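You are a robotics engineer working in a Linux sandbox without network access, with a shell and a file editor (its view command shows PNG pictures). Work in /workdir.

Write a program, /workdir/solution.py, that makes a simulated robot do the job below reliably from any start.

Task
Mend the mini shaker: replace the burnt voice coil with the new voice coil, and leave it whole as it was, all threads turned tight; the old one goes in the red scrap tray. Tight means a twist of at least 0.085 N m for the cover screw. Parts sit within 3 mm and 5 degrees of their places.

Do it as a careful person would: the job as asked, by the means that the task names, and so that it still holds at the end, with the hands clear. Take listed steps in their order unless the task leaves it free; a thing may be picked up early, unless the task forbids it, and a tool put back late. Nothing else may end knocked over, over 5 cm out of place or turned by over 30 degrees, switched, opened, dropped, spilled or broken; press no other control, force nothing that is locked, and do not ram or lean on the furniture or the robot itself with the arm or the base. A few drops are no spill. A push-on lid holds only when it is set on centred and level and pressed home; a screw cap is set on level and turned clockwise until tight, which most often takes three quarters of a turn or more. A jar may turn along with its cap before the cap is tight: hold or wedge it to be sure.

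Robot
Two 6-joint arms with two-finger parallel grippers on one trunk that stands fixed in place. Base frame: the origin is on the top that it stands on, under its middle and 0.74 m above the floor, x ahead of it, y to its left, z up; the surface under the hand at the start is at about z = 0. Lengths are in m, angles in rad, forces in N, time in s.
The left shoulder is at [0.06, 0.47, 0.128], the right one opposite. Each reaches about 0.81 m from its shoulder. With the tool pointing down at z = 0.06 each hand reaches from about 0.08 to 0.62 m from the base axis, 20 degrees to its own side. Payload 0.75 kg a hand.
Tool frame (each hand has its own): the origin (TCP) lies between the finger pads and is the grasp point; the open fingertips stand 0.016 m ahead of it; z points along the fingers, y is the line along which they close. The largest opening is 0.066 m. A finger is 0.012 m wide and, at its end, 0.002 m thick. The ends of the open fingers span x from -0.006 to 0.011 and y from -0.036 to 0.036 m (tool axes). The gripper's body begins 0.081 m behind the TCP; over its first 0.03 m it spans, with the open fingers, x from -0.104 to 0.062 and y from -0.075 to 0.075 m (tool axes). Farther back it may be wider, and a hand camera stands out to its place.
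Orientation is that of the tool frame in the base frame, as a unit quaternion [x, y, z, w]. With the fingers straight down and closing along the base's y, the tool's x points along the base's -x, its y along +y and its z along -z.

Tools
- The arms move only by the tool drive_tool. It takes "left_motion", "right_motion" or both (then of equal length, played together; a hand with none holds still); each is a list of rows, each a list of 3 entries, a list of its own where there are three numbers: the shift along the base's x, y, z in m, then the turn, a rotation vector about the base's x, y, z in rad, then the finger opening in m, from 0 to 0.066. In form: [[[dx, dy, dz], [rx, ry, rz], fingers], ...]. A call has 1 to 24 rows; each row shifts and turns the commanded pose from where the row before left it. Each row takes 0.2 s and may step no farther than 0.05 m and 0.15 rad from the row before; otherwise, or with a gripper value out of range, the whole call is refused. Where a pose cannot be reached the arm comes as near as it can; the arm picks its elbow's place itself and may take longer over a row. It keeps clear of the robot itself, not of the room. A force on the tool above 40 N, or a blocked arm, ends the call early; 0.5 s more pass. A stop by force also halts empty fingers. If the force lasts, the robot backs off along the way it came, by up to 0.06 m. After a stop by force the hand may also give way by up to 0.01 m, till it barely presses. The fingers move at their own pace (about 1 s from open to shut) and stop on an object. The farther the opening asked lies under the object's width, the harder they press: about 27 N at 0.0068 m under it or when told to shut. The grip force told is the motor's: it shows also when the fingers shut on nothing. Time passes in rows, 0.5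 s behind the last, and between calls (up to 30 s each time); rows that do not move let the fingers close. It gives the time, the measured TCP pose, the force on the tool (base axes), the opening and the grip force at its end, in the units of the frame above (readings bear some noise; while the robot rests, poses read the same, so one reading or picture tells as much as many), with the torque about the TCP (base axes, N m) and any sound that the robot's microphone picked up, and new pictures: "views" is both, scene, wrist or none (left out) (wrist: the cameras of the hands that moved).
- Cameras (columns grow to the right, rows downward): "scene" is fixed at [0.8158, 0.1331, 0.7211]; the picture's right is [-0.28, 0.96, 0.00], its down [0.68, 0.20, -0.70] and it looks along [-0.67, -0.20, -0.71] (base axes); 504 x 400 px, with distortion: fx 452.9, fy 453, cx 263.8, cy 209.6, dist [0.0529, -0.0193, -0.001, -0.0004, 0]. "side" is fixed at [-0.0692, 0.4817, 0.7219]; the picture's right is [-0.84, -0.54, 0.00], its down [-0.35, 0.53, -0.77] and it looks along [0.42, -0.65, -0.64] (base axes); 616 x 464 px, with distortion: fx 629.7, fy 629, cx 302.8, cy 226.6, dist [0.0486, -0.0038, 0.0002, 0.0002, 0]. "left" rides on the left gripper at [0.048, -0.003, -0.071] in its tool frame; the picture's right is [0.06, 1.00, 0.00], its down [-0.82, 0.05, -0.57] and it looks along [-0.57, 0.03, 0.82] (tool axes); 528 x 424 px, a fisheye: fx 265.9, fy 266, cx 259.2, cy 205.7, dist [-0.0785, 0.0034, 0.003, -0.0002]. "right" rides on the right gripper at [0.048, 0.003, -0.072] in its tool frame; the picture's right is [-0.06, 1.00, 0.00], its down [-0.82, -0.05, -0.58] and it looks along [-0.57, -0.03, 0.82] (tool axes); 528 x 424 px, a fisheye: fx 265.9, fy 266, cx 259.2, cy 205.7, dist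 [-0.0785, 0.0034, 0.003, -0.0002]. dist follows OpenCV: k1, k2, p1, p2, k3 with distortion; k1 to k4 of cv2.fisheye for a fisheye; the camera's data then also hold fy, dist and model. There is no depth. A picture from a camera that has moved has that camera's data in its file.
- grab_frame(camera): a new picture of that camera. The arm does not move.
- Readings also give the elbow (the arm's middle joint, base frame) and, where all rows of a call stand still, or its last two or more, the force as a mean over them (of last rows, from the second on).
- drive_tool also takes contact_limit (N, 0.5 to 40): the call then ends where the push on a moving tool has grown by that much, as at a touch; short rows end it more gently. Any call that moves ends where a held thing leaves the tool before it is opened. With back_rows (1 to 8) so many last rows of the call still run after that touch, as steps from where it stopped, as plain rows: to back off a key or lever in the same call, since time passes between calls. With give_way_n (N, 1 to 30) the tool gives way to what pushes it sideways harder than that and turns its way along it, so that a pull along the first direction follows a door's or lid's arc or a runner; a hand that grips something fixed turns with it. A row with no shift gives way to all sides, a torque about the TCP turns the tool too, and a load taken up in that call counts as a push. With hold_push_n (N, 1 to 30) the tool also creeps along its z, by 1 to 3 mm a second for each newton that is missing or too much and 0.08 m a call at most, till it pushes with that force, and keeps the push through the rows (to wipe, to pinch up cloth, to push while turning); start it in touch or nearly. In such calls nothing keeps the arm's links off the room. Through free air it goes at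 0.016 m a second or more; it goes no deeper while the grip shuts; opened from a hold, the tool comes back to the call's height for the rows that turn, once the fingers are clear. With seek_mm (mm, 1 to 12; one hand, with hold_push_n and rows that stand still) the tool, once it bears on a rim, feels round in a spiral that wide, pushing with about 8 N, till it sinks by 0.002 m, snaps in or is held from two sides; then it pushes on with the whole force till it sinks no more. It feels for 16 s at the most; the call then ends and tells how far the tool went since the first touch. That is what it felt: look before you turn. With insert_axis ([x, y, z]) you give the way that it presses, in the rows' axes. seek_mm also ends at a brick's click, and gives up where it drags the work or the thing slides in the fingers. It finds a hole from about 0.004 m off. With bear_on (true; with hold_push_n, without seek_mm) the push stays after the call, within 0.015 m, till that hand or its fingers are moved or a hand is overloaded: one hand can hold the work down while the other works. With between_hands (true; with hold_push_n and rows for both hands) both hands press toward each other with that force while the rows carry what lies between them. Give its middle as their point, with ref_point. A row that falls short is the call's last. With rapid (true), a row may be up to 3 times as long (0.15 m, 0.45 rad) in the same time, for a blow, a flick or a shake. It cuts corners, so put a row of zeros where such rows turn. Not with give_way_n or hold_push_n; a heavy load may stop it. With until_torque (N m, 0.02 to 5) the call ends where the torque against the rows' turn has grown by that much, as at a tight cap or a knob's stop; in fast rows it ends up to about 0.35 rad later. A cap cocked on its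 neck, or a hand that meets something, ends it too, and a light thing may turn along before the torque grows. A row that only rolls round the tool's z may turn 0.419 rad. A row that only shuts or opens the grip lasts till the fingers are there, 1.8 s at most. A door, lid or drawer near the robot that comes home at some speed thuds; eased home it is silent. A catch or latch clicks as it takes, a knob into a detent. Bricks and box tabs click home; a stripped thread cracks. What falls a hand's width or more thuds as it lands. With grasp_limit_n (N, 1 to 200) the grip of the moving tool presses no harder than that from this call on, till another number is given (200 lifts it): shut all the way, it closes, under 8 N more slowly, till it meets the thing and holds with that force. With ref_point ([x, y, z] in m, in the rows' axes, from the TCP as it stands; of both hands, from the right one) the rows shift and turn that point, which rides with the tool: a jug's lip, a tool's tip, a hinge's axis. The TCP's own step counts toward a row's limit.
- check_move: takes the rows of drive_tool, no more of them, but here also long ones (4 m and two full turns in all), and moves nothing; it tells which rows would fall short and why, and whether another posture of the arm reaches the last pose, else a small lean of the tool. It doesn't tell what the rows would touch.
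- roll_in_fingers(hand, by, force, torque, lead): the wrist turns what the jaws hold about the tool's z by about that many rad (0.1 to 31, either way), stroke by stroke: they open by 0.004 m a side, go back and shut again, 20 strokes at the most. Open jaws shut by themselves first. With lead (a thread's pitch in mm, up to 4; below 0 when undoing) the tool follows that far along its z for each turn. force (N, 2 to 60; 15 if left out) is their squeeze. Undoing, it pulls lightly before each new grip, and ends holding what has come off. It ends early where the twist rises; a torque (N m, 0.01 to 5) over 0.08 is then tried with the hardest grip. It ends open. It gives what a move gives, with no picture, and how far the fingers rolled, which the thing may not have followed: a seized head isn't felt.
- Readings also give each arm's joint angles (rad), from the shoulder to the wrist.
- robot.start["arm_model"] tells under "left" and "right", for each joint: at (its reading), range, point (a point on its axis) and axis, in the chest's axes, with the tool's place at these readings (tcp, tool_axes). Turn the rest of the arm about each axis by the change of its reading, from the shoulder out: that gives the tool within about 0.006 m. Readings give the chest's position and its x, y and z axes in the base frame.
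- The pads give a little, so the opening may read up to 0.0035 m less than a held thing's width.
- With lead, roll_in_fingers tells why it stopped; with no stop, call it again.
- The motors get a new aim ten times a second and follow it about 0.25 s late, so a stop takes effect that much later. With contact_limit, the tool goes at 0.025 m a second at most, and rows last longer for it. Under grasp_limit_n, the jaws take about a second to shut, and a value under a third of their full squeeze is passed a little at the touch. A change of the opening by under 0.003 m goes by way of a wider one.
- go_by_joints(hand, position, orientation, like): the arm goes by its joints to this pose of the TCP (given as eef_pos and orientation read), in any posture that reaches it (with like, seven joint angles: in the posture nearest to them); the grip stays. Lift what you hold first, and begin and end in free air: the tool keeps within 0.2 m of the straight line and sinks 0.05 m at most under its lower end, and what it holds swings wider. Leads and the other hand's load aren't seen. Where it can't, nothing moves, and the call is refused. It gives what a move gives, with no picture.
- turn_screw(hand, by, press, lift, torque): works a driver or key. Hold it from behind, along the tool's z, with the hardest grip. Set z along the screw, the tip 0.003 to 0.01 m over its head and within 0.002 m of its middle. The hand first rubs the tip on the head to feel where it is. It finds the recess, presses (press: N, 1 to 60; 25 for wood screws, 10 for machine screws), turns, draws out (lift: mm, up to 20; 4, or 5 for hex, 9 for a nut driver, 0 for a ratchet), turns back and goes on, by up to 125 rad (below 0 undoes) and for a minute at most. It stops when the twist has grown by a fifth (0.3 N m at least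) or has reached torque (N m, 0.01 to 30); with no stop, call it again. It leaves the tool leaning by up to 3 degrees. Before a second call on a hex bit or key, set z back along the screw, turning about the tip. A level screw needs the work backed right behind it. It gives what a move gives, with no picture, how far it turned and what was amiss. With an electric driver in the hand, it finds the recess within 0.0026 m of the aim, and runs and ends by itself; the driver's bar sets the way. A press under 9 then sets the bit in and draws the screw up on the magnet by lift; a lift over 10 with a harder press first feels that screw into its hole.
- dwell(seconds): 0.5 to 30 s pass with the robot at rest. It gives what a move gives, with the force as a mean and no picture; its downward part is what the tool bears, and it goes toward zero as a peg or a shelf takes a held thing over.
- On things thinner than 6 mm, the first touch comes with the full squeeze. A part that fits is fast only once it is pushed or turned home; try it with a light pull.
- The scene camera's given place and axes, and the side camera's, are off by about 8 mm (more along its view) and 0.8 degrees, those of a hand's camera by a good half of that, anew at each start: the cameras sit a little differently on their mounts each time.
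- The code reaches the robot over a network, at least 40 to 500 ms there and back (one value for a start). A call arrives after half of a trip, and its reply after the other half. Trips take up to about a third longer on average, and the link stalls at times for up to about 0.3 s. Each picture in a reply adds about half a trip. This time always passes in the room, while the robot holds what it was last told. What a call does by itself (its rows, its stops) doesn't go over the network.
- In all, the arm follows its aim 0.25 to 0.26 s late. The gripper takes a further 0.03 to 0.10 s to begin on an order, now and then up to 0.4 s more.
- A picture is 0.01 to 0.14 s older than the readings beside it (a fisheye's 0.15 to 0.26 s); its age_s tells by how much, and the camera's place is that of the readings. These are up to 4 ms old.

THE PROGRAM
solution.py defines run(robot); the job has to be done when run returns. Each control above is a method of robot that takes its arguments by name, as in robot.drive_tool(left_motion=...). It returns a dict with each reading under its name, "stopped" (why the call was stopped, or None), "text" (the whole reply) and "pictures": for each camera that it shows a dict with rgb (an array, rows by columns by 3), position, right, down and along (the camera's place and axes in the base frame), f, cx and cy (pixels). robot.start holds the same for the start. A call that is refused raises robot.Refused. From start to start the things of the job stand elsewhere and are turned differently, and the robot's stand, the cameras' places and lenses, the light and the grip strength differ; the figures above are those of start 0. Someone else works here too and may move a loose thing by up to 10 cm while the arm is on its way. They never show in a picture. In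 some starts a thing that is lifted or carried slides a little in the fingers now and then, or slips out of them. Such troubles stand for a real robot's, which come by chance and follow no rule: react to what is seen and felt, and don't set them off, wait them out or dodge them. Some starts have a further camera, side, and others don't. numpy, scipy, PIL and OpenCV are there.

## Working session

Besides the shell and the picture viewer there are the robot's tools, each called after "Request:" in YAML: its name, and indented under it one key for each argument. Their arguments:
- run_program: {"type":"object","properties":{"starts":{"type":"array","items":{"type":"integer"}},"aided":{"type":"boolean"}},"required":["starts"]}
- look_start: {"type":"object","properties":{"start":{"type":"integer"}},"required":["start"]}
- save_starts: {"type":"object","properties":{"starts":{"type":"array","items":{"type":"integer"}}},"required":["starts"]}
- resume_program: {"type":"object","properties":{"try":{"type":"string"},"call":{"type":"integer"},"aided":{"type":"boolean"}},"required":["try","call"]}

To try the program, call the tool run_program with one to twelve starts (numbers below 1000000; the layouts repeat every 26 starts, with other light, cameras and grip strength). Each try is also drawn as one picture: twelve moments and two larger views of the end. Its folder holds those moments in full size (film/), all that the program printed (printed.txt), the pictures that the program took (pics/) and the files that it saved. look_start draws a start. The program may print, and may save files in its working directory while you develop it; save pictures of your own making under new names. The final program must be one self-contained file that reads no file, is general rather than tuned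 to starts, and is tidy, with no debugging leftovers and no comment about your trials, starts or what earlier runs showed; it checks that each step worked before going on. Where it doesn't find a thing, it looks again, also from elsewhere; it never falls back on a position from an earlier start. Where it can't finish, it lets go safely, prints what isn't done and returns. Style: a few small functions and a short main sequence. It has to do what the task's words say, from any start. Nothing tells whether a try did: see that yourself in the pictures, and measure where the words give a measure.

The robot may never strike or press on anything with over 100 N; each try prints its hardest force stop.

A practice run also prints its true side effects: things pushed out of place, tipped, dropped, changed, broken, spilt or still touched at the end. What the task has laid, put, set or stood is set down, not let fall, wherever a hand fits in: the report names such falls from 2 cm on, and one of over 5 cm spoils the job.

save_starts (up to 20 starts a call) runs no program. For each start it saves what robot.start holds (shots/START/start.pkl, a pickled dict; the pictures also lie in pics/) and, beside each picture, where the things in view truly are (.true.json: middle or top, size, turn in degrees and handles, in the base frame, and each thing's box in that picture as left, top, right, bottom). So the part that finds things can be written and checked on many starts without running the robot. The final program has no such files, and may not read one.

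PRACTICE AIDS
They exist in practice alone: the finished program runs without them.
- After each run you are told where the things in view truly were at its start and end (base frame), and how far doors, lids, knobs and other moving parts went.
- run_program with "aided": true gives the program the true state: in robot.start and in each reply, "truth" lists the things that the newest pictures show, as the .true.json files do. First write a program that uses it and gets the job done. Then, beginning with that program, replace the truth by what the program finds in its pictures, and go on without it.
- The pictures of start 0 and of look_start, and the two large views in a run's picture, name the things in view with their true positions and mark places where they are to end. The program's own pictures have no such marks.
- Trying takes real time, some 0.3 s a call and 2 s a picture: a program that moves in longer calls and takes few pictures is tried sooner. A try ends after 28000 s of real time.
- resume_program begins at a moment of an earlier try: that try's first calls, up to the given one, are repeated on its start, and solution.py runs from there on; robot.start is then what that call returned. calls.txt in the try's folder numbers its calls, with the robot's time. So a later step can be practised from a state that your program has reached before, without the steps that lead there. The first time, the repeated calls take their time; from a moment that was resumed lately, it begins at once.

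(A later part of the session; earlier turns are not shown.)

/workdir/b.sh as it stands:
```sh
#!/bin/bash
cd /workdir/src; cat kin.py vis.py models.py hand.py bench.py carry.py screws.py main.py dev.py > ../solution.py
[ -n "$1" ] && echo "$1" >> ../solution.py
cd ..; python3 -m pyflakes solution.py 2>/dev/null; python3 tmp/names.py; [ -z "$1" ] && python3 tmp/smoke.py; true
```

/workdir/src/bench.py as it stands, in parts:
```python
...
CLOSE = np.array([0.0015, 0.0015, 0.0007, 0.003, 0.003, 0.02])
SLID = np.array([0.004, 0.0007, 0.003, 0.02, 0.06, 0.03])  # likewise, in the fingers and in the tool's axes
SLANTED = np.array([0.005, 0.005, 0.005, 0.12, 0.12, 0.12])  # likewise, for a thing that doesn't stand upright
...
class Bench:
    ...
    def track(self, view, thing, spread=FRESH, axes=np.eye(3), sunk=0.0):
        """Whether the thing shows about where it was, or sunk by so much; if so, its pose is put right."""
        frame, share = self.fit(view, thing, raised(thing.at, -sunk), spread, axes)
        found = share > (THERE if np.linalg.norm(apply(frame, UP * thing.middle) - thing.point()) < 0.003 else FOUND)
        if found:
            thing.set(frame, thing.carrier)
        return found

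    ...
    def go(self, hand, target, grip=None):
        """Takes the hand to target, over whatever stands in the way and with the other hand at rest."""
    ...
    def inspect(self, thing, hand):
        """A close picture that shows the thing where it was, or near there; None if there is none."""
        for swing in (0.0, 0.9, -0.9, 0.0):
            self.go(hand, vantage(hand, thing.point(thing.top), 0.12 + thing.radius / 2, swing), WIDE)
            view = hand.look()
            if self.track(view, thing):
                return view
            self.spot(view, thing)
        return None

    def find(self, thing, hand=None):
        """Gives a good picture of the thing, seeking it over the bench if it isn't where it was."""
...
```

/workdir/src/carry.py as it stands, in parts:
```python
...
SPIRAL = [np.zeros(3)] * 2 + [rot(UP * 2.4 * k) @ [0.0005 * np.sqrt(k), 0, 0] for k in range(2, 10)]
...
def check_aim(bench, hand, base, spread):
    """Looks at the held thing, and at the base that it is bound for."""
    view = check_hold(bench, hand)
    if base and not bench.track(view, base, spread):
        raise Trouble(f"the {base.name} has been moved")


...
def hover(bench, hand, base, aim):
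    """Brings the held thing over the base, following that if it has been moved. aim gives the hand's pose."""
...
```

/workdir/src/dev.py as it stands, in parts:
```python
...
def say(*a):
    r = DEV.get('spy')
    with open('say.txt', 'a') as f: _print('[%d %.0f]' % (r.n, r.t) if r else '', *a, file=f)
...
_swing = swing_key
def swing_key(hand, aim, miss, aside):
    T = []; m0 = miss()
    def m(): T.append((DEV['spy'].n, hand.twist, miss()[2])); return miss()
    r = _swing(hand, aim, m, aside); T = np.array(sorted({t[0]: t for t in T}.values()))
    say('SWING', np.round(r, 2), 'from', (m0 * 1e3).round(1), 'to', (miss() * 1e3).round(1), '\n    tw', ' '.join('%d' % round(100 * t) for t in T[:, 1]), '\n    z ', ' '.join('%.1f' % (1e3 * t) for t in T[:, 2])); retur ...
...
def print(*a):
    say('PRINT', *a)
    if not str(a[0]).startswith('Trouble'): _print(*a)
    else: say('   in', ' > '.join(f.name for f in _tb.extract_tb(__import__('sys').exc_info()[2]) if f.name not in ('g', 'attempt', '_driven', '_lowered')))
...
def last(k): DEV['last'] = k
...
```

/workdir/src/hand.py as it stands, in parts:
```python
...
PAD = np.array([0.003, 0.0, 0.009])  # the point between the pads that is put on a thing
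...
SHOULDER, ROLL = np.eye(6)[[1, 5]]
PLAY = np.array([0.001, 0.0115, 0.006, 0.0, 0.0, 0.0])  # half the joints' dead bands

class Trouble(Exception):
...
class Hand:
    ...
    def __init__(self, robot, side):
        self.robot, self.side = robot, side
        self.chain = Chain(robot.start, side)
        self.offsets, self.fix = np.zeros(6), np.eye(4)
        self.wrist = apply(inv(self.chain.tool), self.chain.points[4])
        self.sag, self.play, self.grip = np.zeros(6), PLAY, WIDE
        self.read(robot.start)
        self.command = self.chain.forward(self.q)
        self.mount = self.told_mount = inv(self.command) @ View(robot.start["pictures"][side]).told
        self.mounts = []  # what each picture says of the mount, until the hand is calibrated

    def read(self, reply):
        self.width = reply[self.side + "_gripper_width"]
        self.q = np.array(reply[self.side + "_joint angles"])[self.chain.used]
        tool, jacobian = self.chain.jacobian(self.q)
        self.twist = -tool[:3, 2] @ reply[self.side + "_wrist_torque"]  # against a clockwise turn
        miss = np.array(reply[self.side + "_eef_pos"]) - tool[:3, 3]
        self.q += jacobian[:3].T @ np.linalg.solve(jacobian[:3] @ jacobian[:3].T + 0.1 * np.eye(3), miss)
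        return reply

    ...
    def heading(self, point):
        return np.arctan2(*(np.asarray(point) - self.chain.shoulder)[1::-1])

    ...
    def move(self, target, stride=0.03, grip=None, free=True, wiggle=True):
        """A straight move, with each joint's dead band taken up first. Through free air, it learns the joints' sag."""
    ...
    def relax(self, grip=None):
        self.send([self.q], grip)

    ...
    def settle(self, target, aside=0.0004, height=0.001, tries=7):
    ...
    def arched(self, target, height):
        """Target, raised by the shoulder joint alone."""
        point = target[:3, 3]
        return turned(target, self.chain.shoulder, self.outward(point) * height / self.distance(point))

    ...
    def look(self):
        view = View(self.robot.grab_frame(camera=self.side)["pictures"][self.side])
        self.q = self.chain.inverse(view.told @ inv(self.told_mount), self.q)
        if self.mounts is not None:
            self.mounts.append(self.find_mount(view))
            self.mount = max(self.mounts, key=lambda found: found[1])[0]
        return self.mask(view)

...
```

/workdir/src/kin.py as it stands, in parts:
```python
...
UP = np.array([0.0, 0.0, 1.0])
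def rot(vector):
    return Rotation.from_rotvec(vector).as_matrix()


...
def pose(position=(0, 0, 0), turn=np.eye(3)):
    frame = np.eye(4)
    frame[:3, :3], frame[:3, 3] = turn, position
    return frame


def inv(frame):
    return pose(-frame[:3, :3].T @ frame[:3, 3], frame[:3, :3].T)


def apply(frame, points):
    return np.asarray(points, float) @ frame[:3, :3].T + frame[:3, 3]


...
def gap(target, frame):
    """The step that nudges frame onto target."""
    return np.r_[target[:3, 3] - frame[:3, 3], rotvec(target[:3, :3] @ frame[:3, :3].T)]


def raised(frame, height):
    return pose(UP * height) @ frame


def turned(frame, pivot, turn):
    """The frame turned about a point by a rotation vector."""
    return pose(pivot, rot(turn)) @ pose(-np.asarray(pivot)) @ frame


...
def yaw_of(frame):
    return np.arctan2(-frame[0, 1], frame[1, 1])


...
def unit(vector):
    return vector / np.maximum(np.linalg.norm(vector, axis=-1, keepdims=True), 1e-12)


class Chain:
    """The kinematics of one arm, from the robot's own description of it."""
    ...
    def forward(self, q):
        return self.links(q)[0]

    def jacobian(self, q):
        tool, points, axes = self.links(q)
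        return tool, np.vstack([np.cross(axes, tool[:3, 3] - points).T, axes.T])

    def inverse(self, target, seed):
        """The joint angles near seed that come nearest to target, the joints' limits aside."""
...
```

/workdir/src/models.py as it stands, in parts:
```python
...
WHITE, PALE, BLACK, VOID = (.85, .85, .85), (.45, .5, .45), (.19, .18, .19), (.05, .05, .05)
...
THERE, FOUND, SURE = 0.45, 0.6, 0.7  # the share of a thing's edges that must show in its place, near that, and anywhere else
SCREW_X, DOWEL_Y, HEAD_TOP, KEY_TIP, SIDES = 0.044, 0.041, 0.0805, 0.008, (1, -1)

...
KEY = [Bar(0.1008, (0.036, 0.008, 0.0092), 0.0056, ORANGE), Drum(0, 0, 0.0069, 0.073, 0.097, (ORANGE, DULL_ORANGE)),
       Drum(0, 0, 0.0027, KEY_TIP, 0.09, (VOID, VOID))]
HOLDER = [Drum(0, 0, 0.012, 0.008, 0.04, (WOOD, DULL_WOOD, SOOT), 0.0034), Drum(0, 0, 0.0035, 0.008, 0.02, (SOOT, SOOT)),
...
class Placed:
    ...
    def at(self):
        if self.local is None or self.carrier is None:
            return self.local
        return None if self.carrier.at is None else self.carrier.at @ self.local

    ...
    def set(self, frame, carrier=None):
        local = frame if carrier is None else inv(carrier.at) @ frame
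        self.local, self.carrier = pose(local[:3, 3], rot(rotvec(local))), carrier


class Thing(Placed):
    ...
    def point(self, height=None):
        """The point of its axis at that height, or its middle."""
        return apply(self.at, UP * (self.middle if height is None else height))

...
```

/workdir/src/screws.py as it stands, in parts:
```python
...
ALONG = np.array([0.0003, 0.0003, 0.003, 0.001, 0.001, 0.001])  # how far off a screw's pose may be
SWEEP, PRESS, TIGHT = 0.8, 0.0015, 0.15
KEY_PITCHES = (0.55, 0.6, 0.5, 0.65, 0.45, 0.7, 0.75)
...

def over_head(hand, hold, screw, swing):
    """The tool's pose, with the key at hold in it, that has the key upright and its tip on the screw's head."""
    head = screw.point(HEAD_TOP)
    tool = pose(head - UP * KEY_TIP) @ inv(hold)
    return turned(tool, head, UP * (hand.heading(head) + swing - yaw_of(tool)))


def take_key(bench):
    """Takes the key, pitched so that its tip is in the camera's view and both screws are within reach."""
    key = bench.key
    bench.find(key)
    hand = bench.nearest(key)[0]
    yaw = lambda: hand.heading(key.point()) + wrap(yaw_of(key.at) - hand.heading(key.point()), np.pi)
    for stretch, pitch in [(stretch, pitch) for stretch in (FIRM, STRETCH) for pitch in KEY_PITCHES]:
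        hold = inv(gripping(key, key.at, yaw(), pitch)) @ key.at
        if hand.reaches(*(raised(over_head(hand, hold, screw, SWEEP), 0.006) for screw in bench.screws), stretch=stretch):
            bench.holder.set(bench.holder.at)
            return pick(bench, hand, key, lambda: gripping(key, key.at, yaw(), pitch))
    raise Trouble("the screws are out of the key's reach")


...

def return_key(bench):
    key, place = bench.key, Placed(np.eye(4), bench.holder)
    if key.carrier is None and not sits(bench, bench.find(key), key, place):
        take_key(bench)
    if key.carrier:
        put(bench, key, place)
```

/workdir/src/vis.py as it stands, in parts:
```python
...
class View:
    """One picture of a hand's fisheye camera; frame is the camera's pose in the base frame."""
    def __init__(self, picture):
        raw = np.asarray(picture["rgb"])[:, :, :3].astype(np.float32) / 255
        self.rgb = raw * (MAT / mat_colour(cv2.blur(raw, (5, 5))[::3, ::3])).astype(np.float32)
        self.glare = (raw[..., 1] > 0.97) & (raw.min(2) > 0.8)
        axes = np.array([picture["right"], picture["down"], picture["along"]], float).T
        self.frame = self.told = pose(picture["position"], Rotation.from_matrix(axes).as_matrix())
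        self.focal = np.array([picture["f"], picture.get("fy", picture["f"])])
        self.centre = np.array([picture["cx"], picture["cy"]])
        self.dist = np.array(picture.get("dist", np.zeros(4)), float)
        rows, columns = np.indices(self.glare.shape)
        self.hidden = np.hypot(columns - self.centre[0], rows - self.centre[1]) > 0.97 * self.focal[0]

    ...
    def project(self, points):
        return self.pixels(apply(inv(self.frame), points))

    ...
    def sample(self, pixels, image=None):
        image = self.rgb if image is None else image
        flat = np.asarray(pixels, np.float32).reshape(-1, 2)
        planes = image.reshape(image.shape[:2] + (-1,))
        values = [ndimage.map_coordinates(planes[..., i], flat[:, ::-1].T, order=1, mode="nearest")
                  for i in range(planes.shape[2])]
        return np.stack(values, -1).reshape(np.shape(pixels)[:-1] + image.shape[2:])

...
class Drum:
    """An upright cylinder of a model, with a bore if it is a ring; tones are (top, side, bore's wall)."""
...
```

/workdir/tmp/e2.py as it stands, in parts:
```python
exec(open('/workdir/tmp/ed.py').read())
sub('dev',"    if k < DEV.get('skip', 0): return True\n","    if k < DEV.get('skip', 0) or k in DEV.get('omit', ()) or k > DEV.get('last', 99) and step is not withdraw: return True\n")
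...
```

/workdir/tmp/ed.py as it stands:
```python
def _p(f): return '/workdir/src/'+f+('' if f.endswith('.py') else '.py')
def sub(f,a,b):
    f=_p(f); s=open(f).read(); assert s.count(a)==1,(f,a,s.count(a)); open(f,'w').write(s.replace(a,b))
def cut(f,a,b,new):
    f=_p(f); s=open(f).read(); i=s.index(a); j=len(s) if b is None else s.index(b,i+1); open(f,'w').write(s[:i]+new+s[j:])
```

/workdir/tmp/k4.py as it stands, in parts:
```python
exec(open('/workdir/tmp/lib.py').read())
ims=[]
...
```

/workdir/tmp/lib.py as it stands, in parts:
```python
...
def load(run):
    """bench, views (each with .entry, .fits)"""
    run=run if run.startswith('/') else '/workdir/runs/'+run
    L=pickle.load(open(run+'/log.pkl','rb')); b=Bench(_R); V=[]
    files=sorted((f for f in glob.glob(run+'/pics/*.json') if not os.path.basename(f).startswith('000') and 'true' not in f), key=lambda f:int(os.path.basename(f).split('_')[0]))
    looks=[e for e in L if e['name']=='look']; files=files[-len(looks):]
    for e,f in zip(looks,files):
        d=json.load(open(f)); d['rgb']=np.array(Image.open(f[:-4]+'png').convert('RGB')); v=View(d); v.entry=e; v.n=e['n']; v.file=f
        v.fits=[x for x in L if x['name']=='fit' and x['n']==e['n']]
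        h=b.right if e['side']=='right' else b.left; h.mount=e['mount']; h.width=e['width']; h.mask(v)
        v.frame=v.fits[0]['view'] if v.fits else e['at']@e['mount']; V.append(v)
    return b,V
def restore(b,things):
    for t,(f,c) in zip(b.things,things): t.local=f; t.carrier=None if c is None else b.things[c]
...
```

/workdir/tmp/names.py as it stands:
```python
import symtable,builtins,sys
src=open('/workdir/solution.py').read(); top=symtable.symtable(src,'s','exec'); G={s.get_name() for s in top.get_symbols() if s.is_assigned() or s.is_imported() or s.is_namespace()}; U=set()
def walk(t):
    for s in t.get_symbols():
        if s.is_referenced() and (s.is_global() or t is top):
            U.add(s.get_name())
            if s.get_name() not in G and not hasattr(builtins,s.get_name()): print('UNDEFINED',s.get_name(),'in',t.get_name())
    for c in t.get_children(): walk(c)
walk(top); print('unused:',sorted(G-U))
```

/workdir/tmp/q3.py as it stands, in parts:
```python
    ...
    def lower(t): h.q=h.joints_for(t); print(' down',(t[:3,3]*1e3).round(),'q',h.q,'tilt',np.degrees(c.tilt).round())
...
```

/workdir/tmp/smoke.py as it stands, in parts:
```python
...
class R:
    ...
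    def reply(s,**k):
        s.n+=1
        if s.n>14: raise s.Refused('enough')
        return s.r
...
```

View /workdir/tmp/m.png

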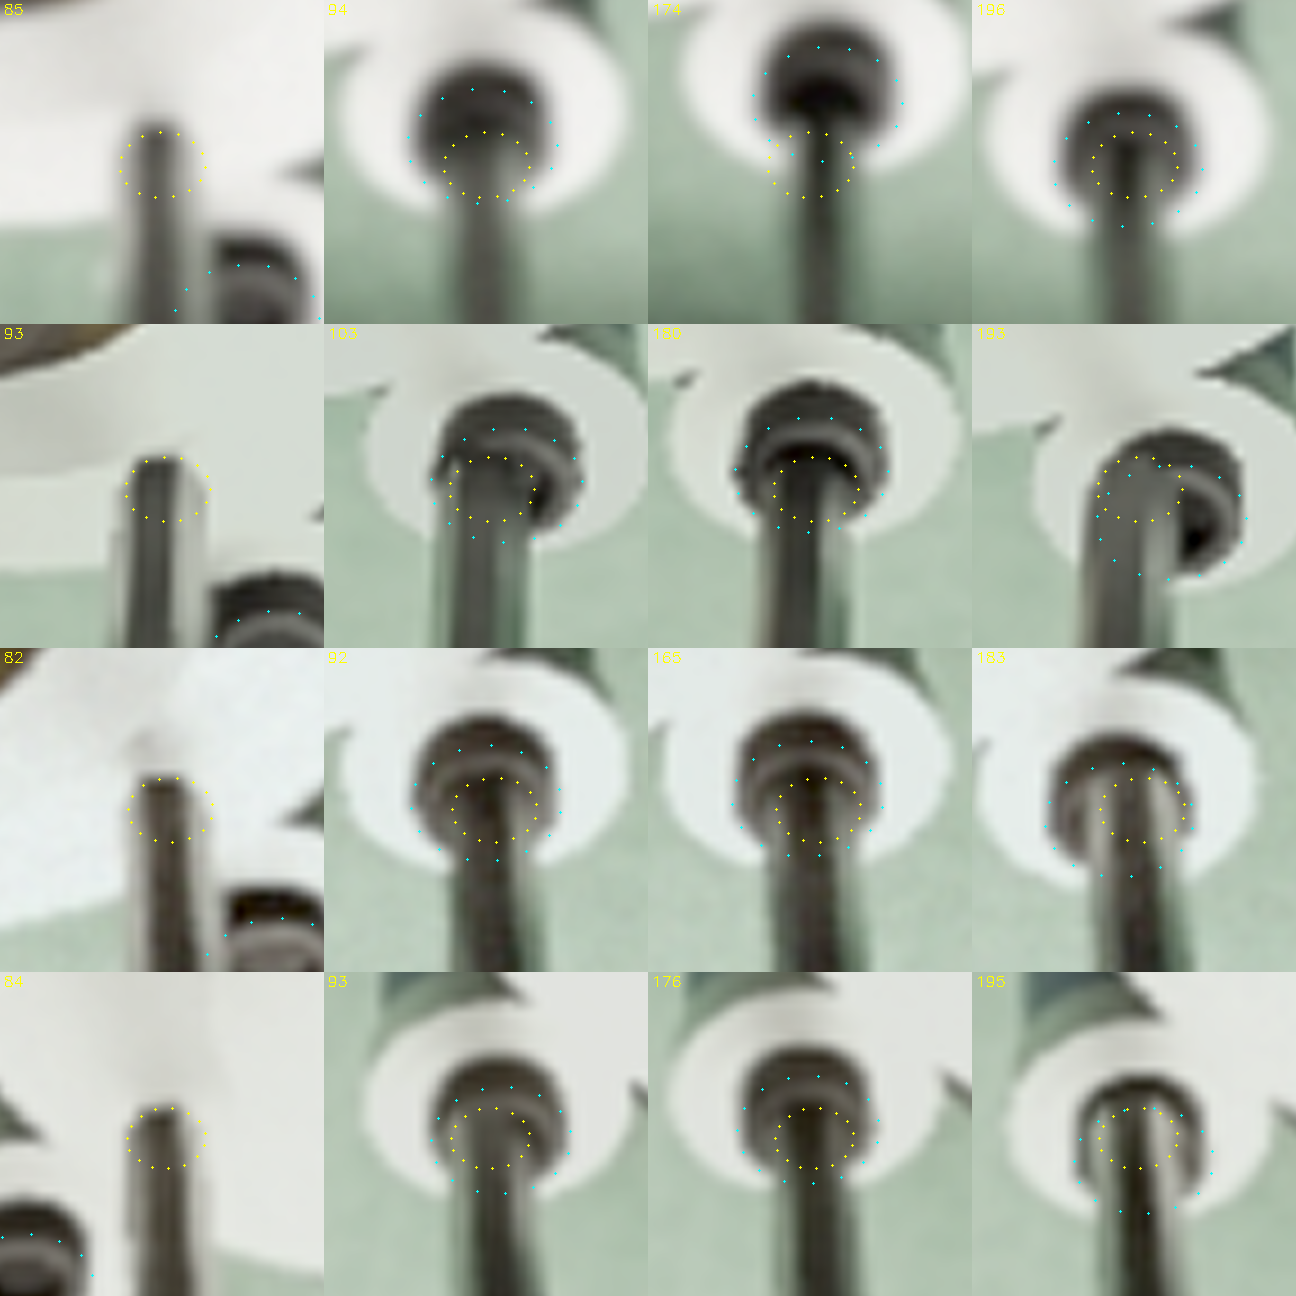

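```bash
cd /workdir && for s in 47 62 56; do echo == $s; grep PECK runs/043_start$s/say.txt | cut -d' ' -f4- | sed 's/  */ /g' | paste - - | head -10; done; python3 - <<'E'
exec(open('/workdir/tmp/lib.py').read())
for run in ('043_start60','043_start47','043_start62','043_start56'):
    L=pickle.load(open('runs/'+run+'/log.pkl','rb')); P=[e for e in L if e['name']=='peck']; R=P[0]['R']
    F=[e for e in L if e['name']=='fit' and e['thing']==0 and 60<e['n']<=P[3]['n']]
    print(run, ' '.join('%d:%s'%(e['n'],str((R.T@(apply(e['after'],[.044,0,.08])-apply(F[1]['after'],[.044,0,.08]))*1e3).round(1)).replace('  ',' ')) for e in F), [p['n'] for p in P[:4]])
E
```

```text
== 47
[-13.5 -3.9 -5.5] [-13.2 -5.6 -0.3] [-11.7 -6.4 -3.9]	[0. 0. 0.] [-0.2 -0.6 3.6] [ 0.3 -0.7 1.9]
[ 0.8 -0. 0. ] [ 0.6 -1. 4. ] [1.2 0.6 0.4]	[0.8 0.8 0. ] [0.4 1.8 4.7] [0.1 0.4 1.6]
[0. 0.8 0. ] [0.2 1.2 4. ] [0.6 1.1 1. ]	[-0.8 0.8 0. ] [-0.3 0.4 3.9] [-0.9 1.7 1.9]
[-0.8 0. 0. ] [-0.5 -0.3 3.6] [-0.6 0.3 1.7]	[-0.8 -0.8 0. ] [ 0.1 -1.6 5.2] [ 0.7 -1.5 1.5]
[-0. -0.8 0. ] [-0.2 -0.3 3.9] [1.3 0.8 0.4]	[ 0.8 -0.8 0. ] [ 2.2 -3. 6.6] [ 2.7 -4. 6.8]
[ 1.6 -0. 0. ] [1.8 0.4 4.9] [1.8 0.3 1.1]	[0. 1.6 0. ] [0.6 0.5 4.9] [1.2 0.1 3.1]
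[-1.6 0. 0. ] [-3.5 -0.1 4.6] [-2.6 -1.4 1.9]	[-0. -1.6 0. ] [-0.5 -1.4 4. ] [ 1.2 -3.2 2. ]
[1.6 0.8 0. ] [2.1 1.1 4. ] [2.2 0.2 0.6]	[-1.6 0.8 0. ] [-2. 0.3 3.8] [-1.6 0. 1.7]
[-1.6 -0.8 0. ] [-1.1 -1.4 3.9] [-0.2 -1.5 1.6]	[ 1.6 -0.8 0. ] [ 1.8 -0.5 4.2] [2.4 0.1 0.4]
[0. 0. 0.] [ 0.5 -0. 3.5] [-0.1 -0.1 2.2]	
== 62
[-12.2 -6.8 -5.5] [-12.3 -7.2 -1.6] [-11.3 -6.8 -4.6]	[0. 0. 0.] [ 0.5 -1.3 3.8] [ 0.9 -0.1 0.1]
[0.8 0. 0. ] [ 0.9 -0.3 4.8] [ 1.8 -1.3 1.4]	[0.8 0.8 0. ] [1.5 0.4 3.6] [ 0.9 -0.2 0.1]
[-0. 0.8 0. ] [-0.6 0.2 4. ] [0.4 1.3 1.5]	[-0.8 0.8 0. ] [-0.7 0.4 4.2] [ 0.9 -0.2 0.1]
[-0.8 -0. 0. ] [-0.9 -0.1 3.7] [-0.5 -1.1 1.6]	[-0.8 -0.8 0. ] [-0.3 -1.1 4.8] [-0.3 -0.7 1.5]
[ 0. -0.8 0. ] [ 0. -1.5 3.9] [ 1.4 -2.2 1.2]	[ 0.8 -0.8 0. ] [ 1.1 -1.1 3.4] [ 1.4 -1.5 1.4]
[1.6 0. 0. ] [ 2.1 -0.6 4.8] [1.2 0.2 0.2]	[-0. 1.6 0. ] [0.6 0.8 3.4] [0.8 1.2 1.4]
[-1.6 -0. 0. ] [-1.1 0.2 4.1] [-1.2 0.7 1.4]	[ 0. -1.6 0. ] [ 0.8 -2. 4.2] [ 0.6 -1.5 1.4]
[1.6 0.8 0. ] [2. 0.2 4.8] [2.5 1.8 1.5]	[-1.6 0.8 0. ] [-0.9 -0.2 5.2] [-0.8 -0.3 1.5]
[-1.6 -0.8 0. ] [-1.6 -1. 3.4] [-0.7 -1.8 1.4]	[ 1.6 -0.8 0. ] [ 2.2 -2. 4.1] [ 3.1 -1.1 1.2]
[0. 0. 0.] [ 0.8 -0.7 4.1] [ 1.4 0.4 -0.1]	
== 56
[-9.2 10.5 -5.5] [-8.4 10.2 -0.6] [-8.1 10.5 -5.1]	[0. 0. 0.] [ 0.4 -0.6 3.8] [-0. -0.4 0.4]
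[ 0.8 -0. 0. ] [ 1.2 -0.3 4.4] [ 1.6 -0.5 0.3]	[0.8 0.8 0. ] [-0.1 1.6 3.8] [-0. 1.5 0.4]
[0. 0.8 0. ] [0. 0.9 3.4] [0.3 0.4 0.6]	[-0.8 0.8 0. ] [-0.8 0.6 4.4] [-0.8 -0. 0.8]
[-0.8 0. 0. ] [-0.3 0.1 4.1] [-0.2 -0.2 0.7]	[-0.8 -0.8 0. ] [-0.4 -0.5 3.8] [-0.1 -0.3 0.5]
[-0. -0.8 0. ] [ 0.4 -1.3 4.6] [ 1.9 0.9 -0.7]	[ 0.8 -0.8 0. ] [ 1.5 -1.4 4. ] [ 0.8 -1.8 0.5]
[ 1.6 -0. 0. ] [ 1.6 -0.1 4.5] [ 1.9 0.4 -1.2]	[0. 1.6 0. ] [-0.5 1.6 4.5] [0.3 0. 0.7]
[-1.6 0. 0. ] [-1.5 0.4 3.1] [-1.9 0.1 0.3]	[-0. -1.6 0. ] [ 0.1 -2.1 3.8] [ 0. -1.9 0.6]
[1.6 0.8 0. ] [1.9 1.1 3.9] [ 2.4 0.5 -1.1]	[-1.6 0.8 0. ] [-2.2 1.3 3. ] [-2. 1.5 1.1]
[-1.6 -0.8 0. ] [-0.9 -1.5 4.6] [-0.8 -1.4 0.7]	[ 1.6 -0.8 0. ] [ 2.3 -1.6 4.5] [ 2.2 -1.4 0.6]
[0. 0. 0.] [ 0.2 -0.3 4.2] [ 0.4 -0.9 0.6]	
043_start60 68:[ 0.3 0.6 -0.6] 75:[0. 0. 0.] 82:[0.2 0.1 0.3] 85:[ 0.1 -0.  0.3] 91:[-0.2 0.4 0.3] 94:[-0.2 0.2 0.2] 99:[0.1 0.4 0.3] 105:[-0.  0.3 0.3] [85, 94, 99, 105]
043_start47 73:[-0.3 0.5 -1.1] 80:[0. 0. 0.] 89:[ 0. -0.5 1.2] 93:[-0.3 -0.4 1.1] 100:[-0.4 -0.3 0.8] 103:[-0.1 -0.1 0.8] 115:[-0.2 0.1 0.6] 123:[-0.2 -0.2 0.6] [93, 103, 115, 123]
043_start62 67:[ 0.7 -0.1 -0.4] 74:[0. 0. 0.] 78:[-0.2 -0.1 0.1] 82:[-0.1 0.3 0.2] 88:[-0.1 0.3 -0. ] 92:[0.1 0.4 0.2] 98:[-0.2 0.2 0.1] 106:[-0.1 0.2 0.3] [82, 92, 98, 106]
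043_start56 67:[ 1.1 1.2 -1. ] 74:[0. 0. 0.] 79:[-0.1 -0.3 0.4] 84:[-0.2 -0.3 0.3] 89:[ 0. -0.  0.3] 93:[-0.  0.1 0.3] 100:[0.1 0. 0.3] 107:[ 0. -0.2 0.2] [84, 93, 100, 107]
```

```bash
cd /workdir && python3 - <<'E'
exec(open('/workdir/tmp/lib.py').read())
for run in ('043_start60','043_start47','043_start62','043_start56'):
    L=pickle.load(open('runs/'+run+'/log.pkl','rb')); D=[]; last=None; M=[]
    for e in L:
        if e['name']=='drive_tool' and 'at' in e: last=e
        if e['name']=='look' and last is not None and last['n']==e['n']-1 and e['n']>60:
            tip=[.05,0,.088]; R=rot(UP*yaw_of(e['at']))
            D.append(np.r_[R.T@(apply(e['at'],tip)-apply(last['at'],tip))*1e3, gap(e['at'],last['at'])[3:]*1e3])
    D=np.array(D); print(run,len(D),D.mean(0),D.std(0))
e=[e for e in L if e['name']=='drive_tool'][100]; print({k:v for k,v in e['reply'].items() if k.startswith('right')})
print(open(sorted(glob.glob('runs/043_start56/pics/*right.json'))[10]).read()[:700])
E
```

```text
043_start60 29 [-0.37  0.17  0.23 -0.12 -0.62  0.19] [0.22 0.23 0.15 0.57 0.67 0.74]
043_start47 30 [-0.68 -0.22 -0.56 -0.45 -0.52  0.54] [0.25 0.22 0.38 0.78 0.95 0.82]
043_start62 29 [-0.28  0.7  -0.19 -0.06  1.29  0.4 ] [0.16 0.31 0.2  0.62 0.89 0.93]
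043_start56 29 [-0.42 -0.2  -0.06 -0.26 -0.84  0.7 ] [0.21 0.18 0.14 0.6  0.59 0.87]
{'right_eef_pos': [0.3093, -0.0728, 0.1766], 'right_orientation': [0.767, -0.591, -0.186, -0.165], 'right_contact_force': [-2.5, -2.7, -1.3], 'right_wrist_torque': [0.17, -0.17, -0.13], 'right_gripper_width': 0.015, 'right_gripper_force': 20.9, 'right_joint angles': [0.848, 0.173, 0.0, 1.604, 0.443, 1.084, -1.136], 'right_elbow': [0.1329, -0.3869, 0.4129], "right joints allow a turn about the tool's z of": [4.189, -1.92]}
{"position": [0.2518, -0.0981, 0.317], "right": [0.1045, 0.9946, -0.0055], "down": [0.7727, -0.0777, 0.63], "along": [0.6262, -0.0701, -0.7766], "f": 265.9, "cx": 259.2, "cy": 205.7, "fy": 266.0, "dist": [-0.0785, 0.0034, 0.003, -0.0002], "model": "fisheye", "age_s": 0.238}
```

```bash
cd /workdir && python3 - <<'E'
exec(open('/workdir/tmp/lib.py').read())
for run in ('043_start47','043_start62','041_start61'):
    L=pickle.load(open('runs/'+run+'/log.pkl','rb')); st=pickle.load(open('runs/'+run+'/state_1.pkl','rb'))['start']
    b,V=load(run); told={v.n:v.told for v in V}
    for side in ('right','left'):
        ch=Chain(st,side); D=[];E=[];M=[]
        for e in L:
            if e['name']=='drive_tool':
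                r=e['reply']; q=np.array(r[side+'_joint angles'])[ch.used]; f=ch.forward(q); g=pose(r[side+'_eef_pos'],Rotation.from_quat(r[side+'_orientation']).as_matrix())
                if e.get('side')==side:
                    D.append(gap(g,f)*1e3)
                    if e['n']+1 in told: M.append(gap(inv(g)@told[e['n']+1], inv(pose(st[side+'_eef_pos'],Rotation.from_quat(st[side+'_orientation']).as_matrix()))@View(st['pictures'][side]).told)*1e3); E.append(gap(inv(f)@told[e['n']+1],inv(ch.forward(ch.zero))@View(st['pictures'][side]).told)*1e3)
        D=np.array(D); M=np.array(M); E=np.array(E); print(run,side,len(D),'pose-FK',D.mean(0),D.std(0),'\n     mount via pose',M.mean(0),M.std(0),'\n     mount via FK',E.mean(0),E.std(0))
print(st['arm_model']['right']['point'],st['arm_model']['right']['axis'][:3],st['arm_model']['right']['at'])
E
```

```text
043_start47 right 221 pose-FK [-0.16  0.02 -0.05 -0.03  0.13  0.03] [0.3  0.25 0.38 1.01 1.13 1.18] 
     mount via pose [ 0.63 -0.42  0.21 -0.11 -0.25 -1.54] [0.37 0.19 0.29 0.91 0.99 1.07] 
     mount via FK [ 0.42 -0.03  0.24 -0.75  0.26 -0.46] [0.36 0.23 0.37 1.04 0.92 1.16]
043_start47 left 16 pose-FK [-0.09  0.1   0.13 -0.09 -0.06  0.44] [0.29 0.15 0.33 0.85 1.22 0.77] 
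     mount via pose [ 0.21  0.66  0.12  0.44 -0.21  0.47] [0.21 0.29 0.24 0.82 0.92 0.9 ] 
     mount via FK [ 0.2   0.47  0.01 -0.4  -0.25 -0.52] [0.26 0.23 0.3  1.1  0.96 0.94]
043_start62 right 215 pose-FK [-0.07 -0.05  0.12 -0.05  0.32 -0.15] [0.3  0.21 0.31 1.15 1.14 1.12] 
     mount via pose [ 0.56  0.28  0.14 -1.23 -1.8  -1.04] [0.27 0.24 0.19 1.13 1.   1.  ] 
     mount via FK [ 0.15  0.28  0.09 -0.97 -0.75 -0.28] [0.31 0.26 0.27 1.19 1.09 1.11]
043_start62 left 13 pose-FK [-0.21 -0.17  0.06 -0.05  0.46 -0.29] [0.42 0.26 0.38 1.13 1.18 1.02] 
     mount via pose [ 0.06 -0.01  0.02  0.51 -1.12  2.01] [0.2  0.23 0.12 0.8  1.25 1.52] 
     mount via FK [-0.4  -0.08  0.04  0.23 -0.71  0.37] [0.5  0.29 0.39 0.92 1.68 1.36]
041_start61 right 844 pose-FK [-0.02  0.07 -0.06  0.14  0.03  0.05] [0.3  0.24 0.36 1.23 1.13 1.11] 
     mount via pose [ 0.04 -0.07 -0.14 -0.46  1.62 -0.03] [0.21 0.23 0.16 1.48 1.63 1.51] 
     mount via FK [ 0.1  -0.01 -0.06 -0.21  1.44 -0.86] [0.27 0.28 0.31 1.61 1.65 1.49]
041_start61 left 192 pose-FK [-0.09 -0.08 -0.01 -0.39 -0.09  0.07] [0.3  0.26 0.31 1.1  1.1  1.06] 
     mount via pose [ 0.17 -0.03 -0.03 -0.55  1.66  1.14] [0.19 0.3  0.21 1.16 2.03 1.64] 
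     mount via FK [ 0.24  0.02  0.04 -1.34  1.68  0.05] [0.24 0.35 0.36 1.27 2.29 1.65]
[[0.06, -0.47, -0.048], [0.06, -0.47, 0.0], [0.06, -0.47, 0.0], [0.1481, -0.3085, 0.2444], [0.238, -0.1438, 0.3135], [0.283, -0.0614, 0.3481], [0.2819, -0.0629, 0.2434]] [[0.0, 0.0, 1.0], [-0.8778, 0.479, 0.0], [0.0, 0.0, 0.0]] [1.07128, 0.44942, 0.0, 0.76829, 0.00262, 1.9415, 1.06675]
```

```bash
cd /workdir && cat > tmp/k5.py <<'E'
exec(open('/workdir/tmp/lib.py').read())
def find_tip(view, tip):
    facing = unit((view.frame[:3, 3] - tip) * [1, 1, 0])
    aside, beyond = np.mgrid[-70:71, -70:91] * 1e-4
    ground = tip + aside[..., None] * np.cross(UP, facing) - beyond[..., None] * facing
    shade = view.sample(view.project(ground + 0.0025 * facing + 0.0023 * UP)).mean(-1)
    facet = ndimage.gaussian_filter(np.float32((np.abs(aside) > 0.0014) | (beyond < 0)), 6)[40:-40, 40:-40]
    _, score, _, (column, row) = cv2.minMaxLoc(cv2.matchTemplate(shade, facet, cv2.TM_CCOEFF_NORMED))
    return ground[row + 30, column + 30], score
for run in sys.argv[1:]:
    b,V=load(run); L=pickle.load(open('runs/'+run+'/log.pkl','rb')); P=[e for e in L if e['name']=='peck']; out=[]
    for k,e in enumerate(P):
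        v=[v for v in V if v.n==e['n']][0]; f=v.fits[-1]; restore(b,f['things']); b.shaker.set(f['after']); at=v.entry['at']
        if k==0:
            tip=apply(at@e['hold'],UP*KEY_TIP); t0=tip.copy(); t0[2]=apply(b.shaker.at,apply(inv(b.shaker.at),tip)*[1,1,0]+UP*.075)[2]
            t,s=find_tip(v,t0); print(run,'score %.2f'%s,'shift',(e['R'].T@(t-tip)*1e3).round(1)); loc=apply(inv(at),t)
        else: out.append(e['R'].T@(apply(at,loc)-b.things[e['screw']].point(HEAD_TOP))*1e3)
    out=np.array(out); o=out[np.argsort(out[:,2])]; print('   ',' '.join(str(x.round(1)).replace('  ',' ') for x in o[:11]))
E
python3 tmp/k5.py 043_start60 043_start47 043_start62 043_start56
```

```text
043_start60 score 0.97 shift [ 0.1 -0.4 -4.4]
    [ 1.7 0.4 -1.3] [ 2.8 -1. -1.2] [-0. -2.4 -1.2] [-0.9 -0.2 -1.1] [-0.4 -1.5 -1.1] [-0.6 -0.4 -1.1] [-2.2 0.2 -1. ] [-0. -0.2 -1. ] [-0.1 -0.2 -1. ] [-0.6 -1.6 -1. ] [-0.3 -0.2 -1. ]
043_start47 score 0.97 shift [-1.5 -0.6  0. ]
    [ 0.6 -0.6 -0.9] [ 0. -0.5 -0.7] [-0.7 -0.1 -0.7] [-0.9 -0.3 -0.7] [-0.3 -0.4 -0.1] [-1.4 0.1 0.1] [-1.4 -2.3 0.5] [-2.4 -0.5 0.6] [-2.1 -0.2 0.6] [-2.3 -2.1 0.6] [-3.8 -0.5 0.6]
043_start62 score 0.97 shift [-1.1 -0.4 -0.7]
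    [-0.3 0.1 -0.9] [-0.4 0.1 -0.9] [-0.  0.2 -0.9] [ 0.1 0.3 -0.9] [-0.4 0.2 -0.7] [-0.7 -1.1 0.3] [ 0.5 -1.1 0.4] [ 0.3 -2.  0.4] [ 1.9 -0.7 0.4] [-1.1 1.3 0.5] [-1.8 -0.8 0.5]
043_start56 score 0.97 shift [-1.8 -0.4  0.2]
    [ 0. -0.1 -1.1] [-0.2 -0. -1.1] [-0.7 0.3 -1. ] [-0.8 -1.2 0.2] [-0.2 -1.8 0.3] [-4. -0.6 0.3] [-1.9 -0.4 0.3] [-1.9 -1.4 0.3] [-2.4 0.8 0.3] [-3.4 -2.  0.3] [-2.4 -2.5 0.4]
```

```bash
cd /workdir && cat > tmp/e3.py <<'E'
exec(open('/workdir/tmp/ed.py').read())
sub('hand','''        miss = np.array(reply[self.side + "_eef_pos"]) - tool[:3, 3]
        self.q += jacobian[:3].T @ np.linalg.solve(jacobian[:3] @ jacobian[:3].T + 0.1 * np.eye(3), miss)
''','''        told = pose(reply[self.side + "_eef_pos"], Rotation.from_quat(reply[self.side + "_orientation"]).as_matrix())
        self.q += jacobian.T @ np.linalg.solve(jacobian @ jacobian.T + np.diag(NOISE), gap(told, tool))
''')
sub('hand','''PLAY = np.array''','''NOISE = np.repeat([0.03, 3.0], 3)  # the variance of a pose's reading, over that of a joint's
PLAY = np.array''')
sub('hand','''        self.q = self.chain.inverse(view.told @ inv(self.told_mount), self.q)
''','')
sub('hand','''View(robot.start["pictures"][side]).told''','''View(robot.start["pictures"][side]).frame''')
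sub('vis','self.frame = self.told = pose','self.frame = pose')
sub('models','Drum(0, 0, 0.0027, KEY_TIP, 0.09, (VOID, VOID))]','Drum(0, 0, 0.0026, KEY_TIP + TAPER, 0.09, (VOID, VOID))]')
sub('models','SCREW_X, DOWEL_Y, HEAD_TOP, KEY_TIP, SIDES = 0.044, 0.041, 0.0805, 0.008, (1, -1)','SCREW_X, DOWEL_Y, HEAD_TOP, KEY_TIP, TAPER, SIDES = 0.044, 0.041, 0.0805, 0.008, 0.002, (1, -1)')
cut('screws','def over_head','def take_key','''def keyed(hand, hold, tip, swing):
    """The tool's pose, with the key at hold in it, that has the key upright and its tip at that point."""
    tool = pose(tip - UP * KEY_TIP) @ inv(hold)
    return turned(tool, tip, UP * (hand.heading(tip) + swing - yaw_of(tool)))


''')
sub('screws','raised(over_head(hand, hold, screw, SWEEP), 0.006) for screw','keyed(hand, hold, screw.point(HEAD_TOP + 0.006), SWEEP) for screw')
cut('screws','def swing_key','def return_key','''def find_tip(view, tip):
    """Where the key's tip, standing on the cover near that point, truly is: by the end of its one dark facet."""
    facing = unit((view.frame[:3, 3] - tip) * [1, 1, 0])
    aside, beyond = np.mgrid[-80:81, -80:101] * 1e-4
    ground = tip + aside[..., None] * np.cross(UP, facing) - beyond[..., None] * facing
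    shade = view.sample(view.project(ground + 0.0025 * facing + TAPER * UP)).mean(-1)
    facet = ndimage.gaussian_filter(np.float32((np.abs(aside) > 0.0014) | (beyond < 0)), 6)[50:-50, 50:-50]
    _, likeness, _, (column, row) = cv2.minMaxLoc(cv2.matchTemplate(shade, facet, cv2.TM_CCOEFF_NORMED))
    if likeness < 0.75:
        raise Trouble("the key's tip doesn't show")
    return ground[row + 30, column + 30]


def feel_tip(bench):
    """Stands the key on the cover to learn just where its tip is. Gives the key's pose in the hand."""
    key, shaker, hand = bench.key, bench.shaker, bench.key.carrier
    near_side = rot(UP * (hand.heading(shaker.point()) + SWEEP)) @ [-0.028, 0, 0]
    aim = lambda height: keyed(hand, key.local, shaker.point(0.075 + height) + near_side, SWEEP)
    hover(bench, hand, shaker, lambda: aim(0.03))
    hand.move(aim(0.006), 0.01)
    hand.lower(aim(-0.002), 0.0045)
    hand.relax()
    view, tip = hand.look(), key.point(KEY_TIP)
    if not bench.track(view, shaker, CLOSE * [1, 1, 0.1, 0.3, 0.3, 1]):
        raise Trouble("the shaker has been moved")
    hold = inv(hand.at) @ pose(find_tip(view, np.r_[tip[:2], shaker.point(0.075)[2]]) - tip) @ key.at
    hand.move(aim(0.013), 0.005)
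    return hold


def swing_key(hand, aim, miss):
    """Swings the key clockwise, lightly pressed into the socket. Gives where it ended, and whether the screw is tight."""
    seat, twists = miss(), [0.0, 0.0]
    offset = seat - PRESS * UP
    for swing in np.linspace(SWEEP, -SWEEP, 21)[1:]:
        hand.move(aim(swing, offset), free=False)
        twists.append(hand.twist)
        offset[:2] -= 0.3 * (miss() - seat)[:2]
        offset[2] = np.clip(miss()[2] - PRESS, -0.005, offset[2])
        if np.mean(twists[-3:]) > TIGHT or np.hypot(*miss()[:2]) > 0.004:
            break
    return swing, np.mean(twists[-3:]) > TIGHT and np.hypot(*miss()[:2]) < 0.003


def tighten(bench, screw):
    """Taps the key on the screw's head till it sinks in, and swings it; afresh, till the twist is there."""
    aim = lambda swing, offset: keyed(hand, hold, screw.point(HEAD_TOP) + offset, swing)
    miss = lambda: apply(hand.at @ hold, UP * KEY_TIP) - screw.point(HEAD_TOP)
    for _ in range(5):
        if bench.key.carrier and apply(bench.key.local, UP * bench.key.pinch)[2] > PAD[2] + 0.008:
            return_key(bench)
        if bench.key.carrier is None:
            take_key(bench)
        hand, hold = bench.key.carrier, feel_tip(bench)
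        bench.go(hand, aim(SWEEP, 0.007 * UP))
        check_aim(bench, hand, bench.shaker, CLOSE * [1, 1, 0.1, 0.3, 0.3, 1])
        for aside in SPIRAL:
            hand.settle(hand.arched(aim(SWEEP, aside), 0.004), 0.0005, 0.001)
            hand.lower(aim(SWEEP, aside))
            if miss()[2] < -0.0002:
                break
        swing, tight = swing_key(hand, aim, miss)
        hand.move(aim(swing + 0.1, miss()), free=False)
        hand.move(aim(swing + 0.1, 0.008 * UP), 0.004, free=False)
        if tight:
            return
    raise Trouble("the key won't take hold in a cover screw")


''')
sub('screws','SWEEP, PRESS, TIGHT = 0.8, 0.0015, 0.15','SWEEP, PRESS, TIGHT = 0.8, 0.0012, 0.15')
sub('dev','''def swing_key(hand, aim, miss, aside):''','''_find_tip = find_tip
def find_tip(view, tip):
    r = _find_tip(view, tip); R = rot(UP * yaw_of(DEV['bench'].right.at)); say('TIP', (R.T @ (r - DEV['bench'].key.point(KEY_TIP)) * 1e3).round(1)); return r
def swing_key(hand, aim, miss):''')
sub('dev','_swing(hand, aim, m, aside)','_swing(hand, aim, m)')
E
python3 tmp/e3.py; grep -n "told" src/*.py tmp/lib.py | grep -v "^src/t" | cut -c1-150; grep -n "fit key's holder\|fit hex key\|lowered" runs/043_start60/say.txt | cut -c1-130 | awk 'NR<5 || NR>27'
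```

```text
src/hand.py:34:        self.mount = self.told_mount = inv(self.command) @ View(robot.start["pictures"][side]).frame
src/hand.py:42:        told = pose(reply[self.side + "_eef_pos"], Rotation.from_quat(reply[self.side + "_orientation"]).as_matrix())
src/hand.py:43:        self.q += jacobian.T @ np.linalg.solve(jacobian @ jacobian.T + np.diag(NOISE), gap(told, tool))
src/hand.py:231:        seen = lambda step, points: view.pixels(apply(inv(nudge(self.told_mount, step)), points))
src/hand.py:240:        return nudge(self.told_mount, step), np.mean((strength > 0.4) & (np.abs(result.fun[:-6]) < 0.7))
40:[34 73]   fit hex key 0.91 at [ 335.1 -391.1   57.6] yaw -6 tilt 0.2 moved [ 2.1 -0.6  2.6 -0.2  0.1 -6. ]
41:[34 73]   fit hex key 0.94 at [ 335.4 -391.2   57.3] yaw 174 tilt 0.3 moved [ 1.6 -0.7  2.3 -0.3 -0.   8.8]
42:[34 73]   fit hex key 0.92 at [ 335.3 -391.3   57.4] yaw 174 tilt 0.4 moved [-0.  -0.1  0.  -0.1 -0.   0.1]
65:[56 108]   fit hex key 1.00 at [ 337.  -389.2   54.9] yaw 173 tilt 0.4 moved [ 1.6  2.1 -2.4  0.7 -0.3 -0.4]
132:[268 374]   fit hex key 0.76 at [ 337.  -388.9  101.2] yaw 173 tilt 1.4 moved [ 0.  -0.2 -0.5 -0.1  1.  -0.4]
133:[268 374]   fit key's holder 0.89 at [ 328.6 -391.4   21.7] yaw 174 tilt 0.5 moved [-8.6 -2.3  1.8  0.3  0.2  0. ]
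136:[270 376]   fit hex key 0.76 at [ 327.3 -392.6  113. ] yaw 174 tilt 1.2 moved [-0.1 -0.  -0.2  0.   0.2 -0. ]
137:[270 376]   fit key's holder 0.90 at [ 328.3 -392.    22.1] yaw 174 tilt 0.5 moved [-0.2 -0.6  0.4 -0.   0.1  0. ]
138:[272 378]   fit hex key 0.78 at [ 330.3 -391.9  114.1] yaw 173 tilt 1.2 moved [ 0.1  0.   0.1  0.  -0.1 -0.1]
139:[272 378]   fit key's holder 0.89 at [ 328.2 -391.1   22.2] yaw 174 tilt 0.5 moved [-0.1  0.8  0.1 -0.   0.   0. ]
140:[292 406] lowered from [-0.3 -0.1 36.1] miss [ 0.8 -0.7 -2.6  0.  -0.2  0. ]
141:[294 407]   fit hex key 0.60 at [ 328.9 -392.2   54.9] yaw 174 tilt 0.1 moved [-0.2 -0.3 -0.2 -0.4  0.3  0.1]
143:[297 410]   fit hex key 0.88 at [ 328.8 -391.6   55.2] yaw 174 tilt 0.2 moved [-0.   0.7  0.3  0.2 -0.3  0.1]
```

```bash
cd /workdir && cat > tmp/e4.py <<'E'
exec(open('/workdir/tmp/ed.py').read())
sub('screws','''    if likeness < 0.75:
        raise Trouble("the key's tip doesn't show")
    return ground[row + 30, column + 30]
''','''    return ground[row + 30, column + 30] if likeness > 0.75 else None
''')
sub('screws','''truly is: by the end of its one dark facet."""''','''truly is, by the end of its one dark facet; or None."""''')
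sub('screws','''Gives the key's pose in the hand."""''','''Gives the key's pose in the hand, or None."""''')
sub('screws','''    view, tip = hand.look(), key.point(KEY_TIP)
    if not bench.track(view, shaker, CLOSE * [1, 1, 0.1, 0.3, 0.3, 1]):
        raise Trouble("the shaker has been moved")
    hold = inv(hand.at) @ pose(find_tip(view, np.r_[tip[:2], shaker.point(0.075)[2]]) - tip) @ key.at
    hand.move(aim(0.013), 0.005)
''','''    view = hand.look()
    if not bench.track(view, shaker, LEVEL):
        raise Trouble("the shaker has been moved")
    tip = find_tip(view, np.r_[key.point(KEY_TIP)[:2], shaker.point(0.075)[2]])
    hold = None if tip is None else inv(hand.at) @ pose(tip - key.point(KEY_TIP)) @ key.at
    hand.move(aim(0.013), 0.005)
''')
sub('screws','''        if bench.key.carrier and apply(bench.key.local, UP * bench.key.pinch)[2] > PAD[2] + 0.008:
            return_key(bench)
''','')
sub('screws','''        bench.go(hand, aim(SWEEP, 0.007 * UP))
        check_aim(bench, hand, bench.shaker, CLOSE * [1, 1, 0.1, 0.3, 0.3, 1])
''','''        if hold is None or apply(hold, UP * bench.key.pinch)[2] > PAD[2] + 0.007:
            return_key(bench)
            continue
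        bench.go(hand, aim(SWEEP, 0.007 * UP))
        check_aim(bench, hand, bench.shaker, LEVEL)
''')
sub('bench','SLID = np','LEVEL = CLOSE * [1, 1, 0.1, 0.3, 0.3, 1]\nSLID = np')
sub('dev',"say('TIP', (R.T @ (r - DEV['bench'].key.point(KEY_TIP)) * 1e3).round(1))","say('TIP', None if r is None else (R.T @ (r - DEV['bench'].key.point(KEY_TIP)) * 1e3).round(1))")
E
python3 tmp/e4.py; ./b.sh >/dev/null; ./b.sh "omit(*range(2, 12))"
```

```text
unused: ['DOWEL_Y', 'last', 'resume', 'truth']
```

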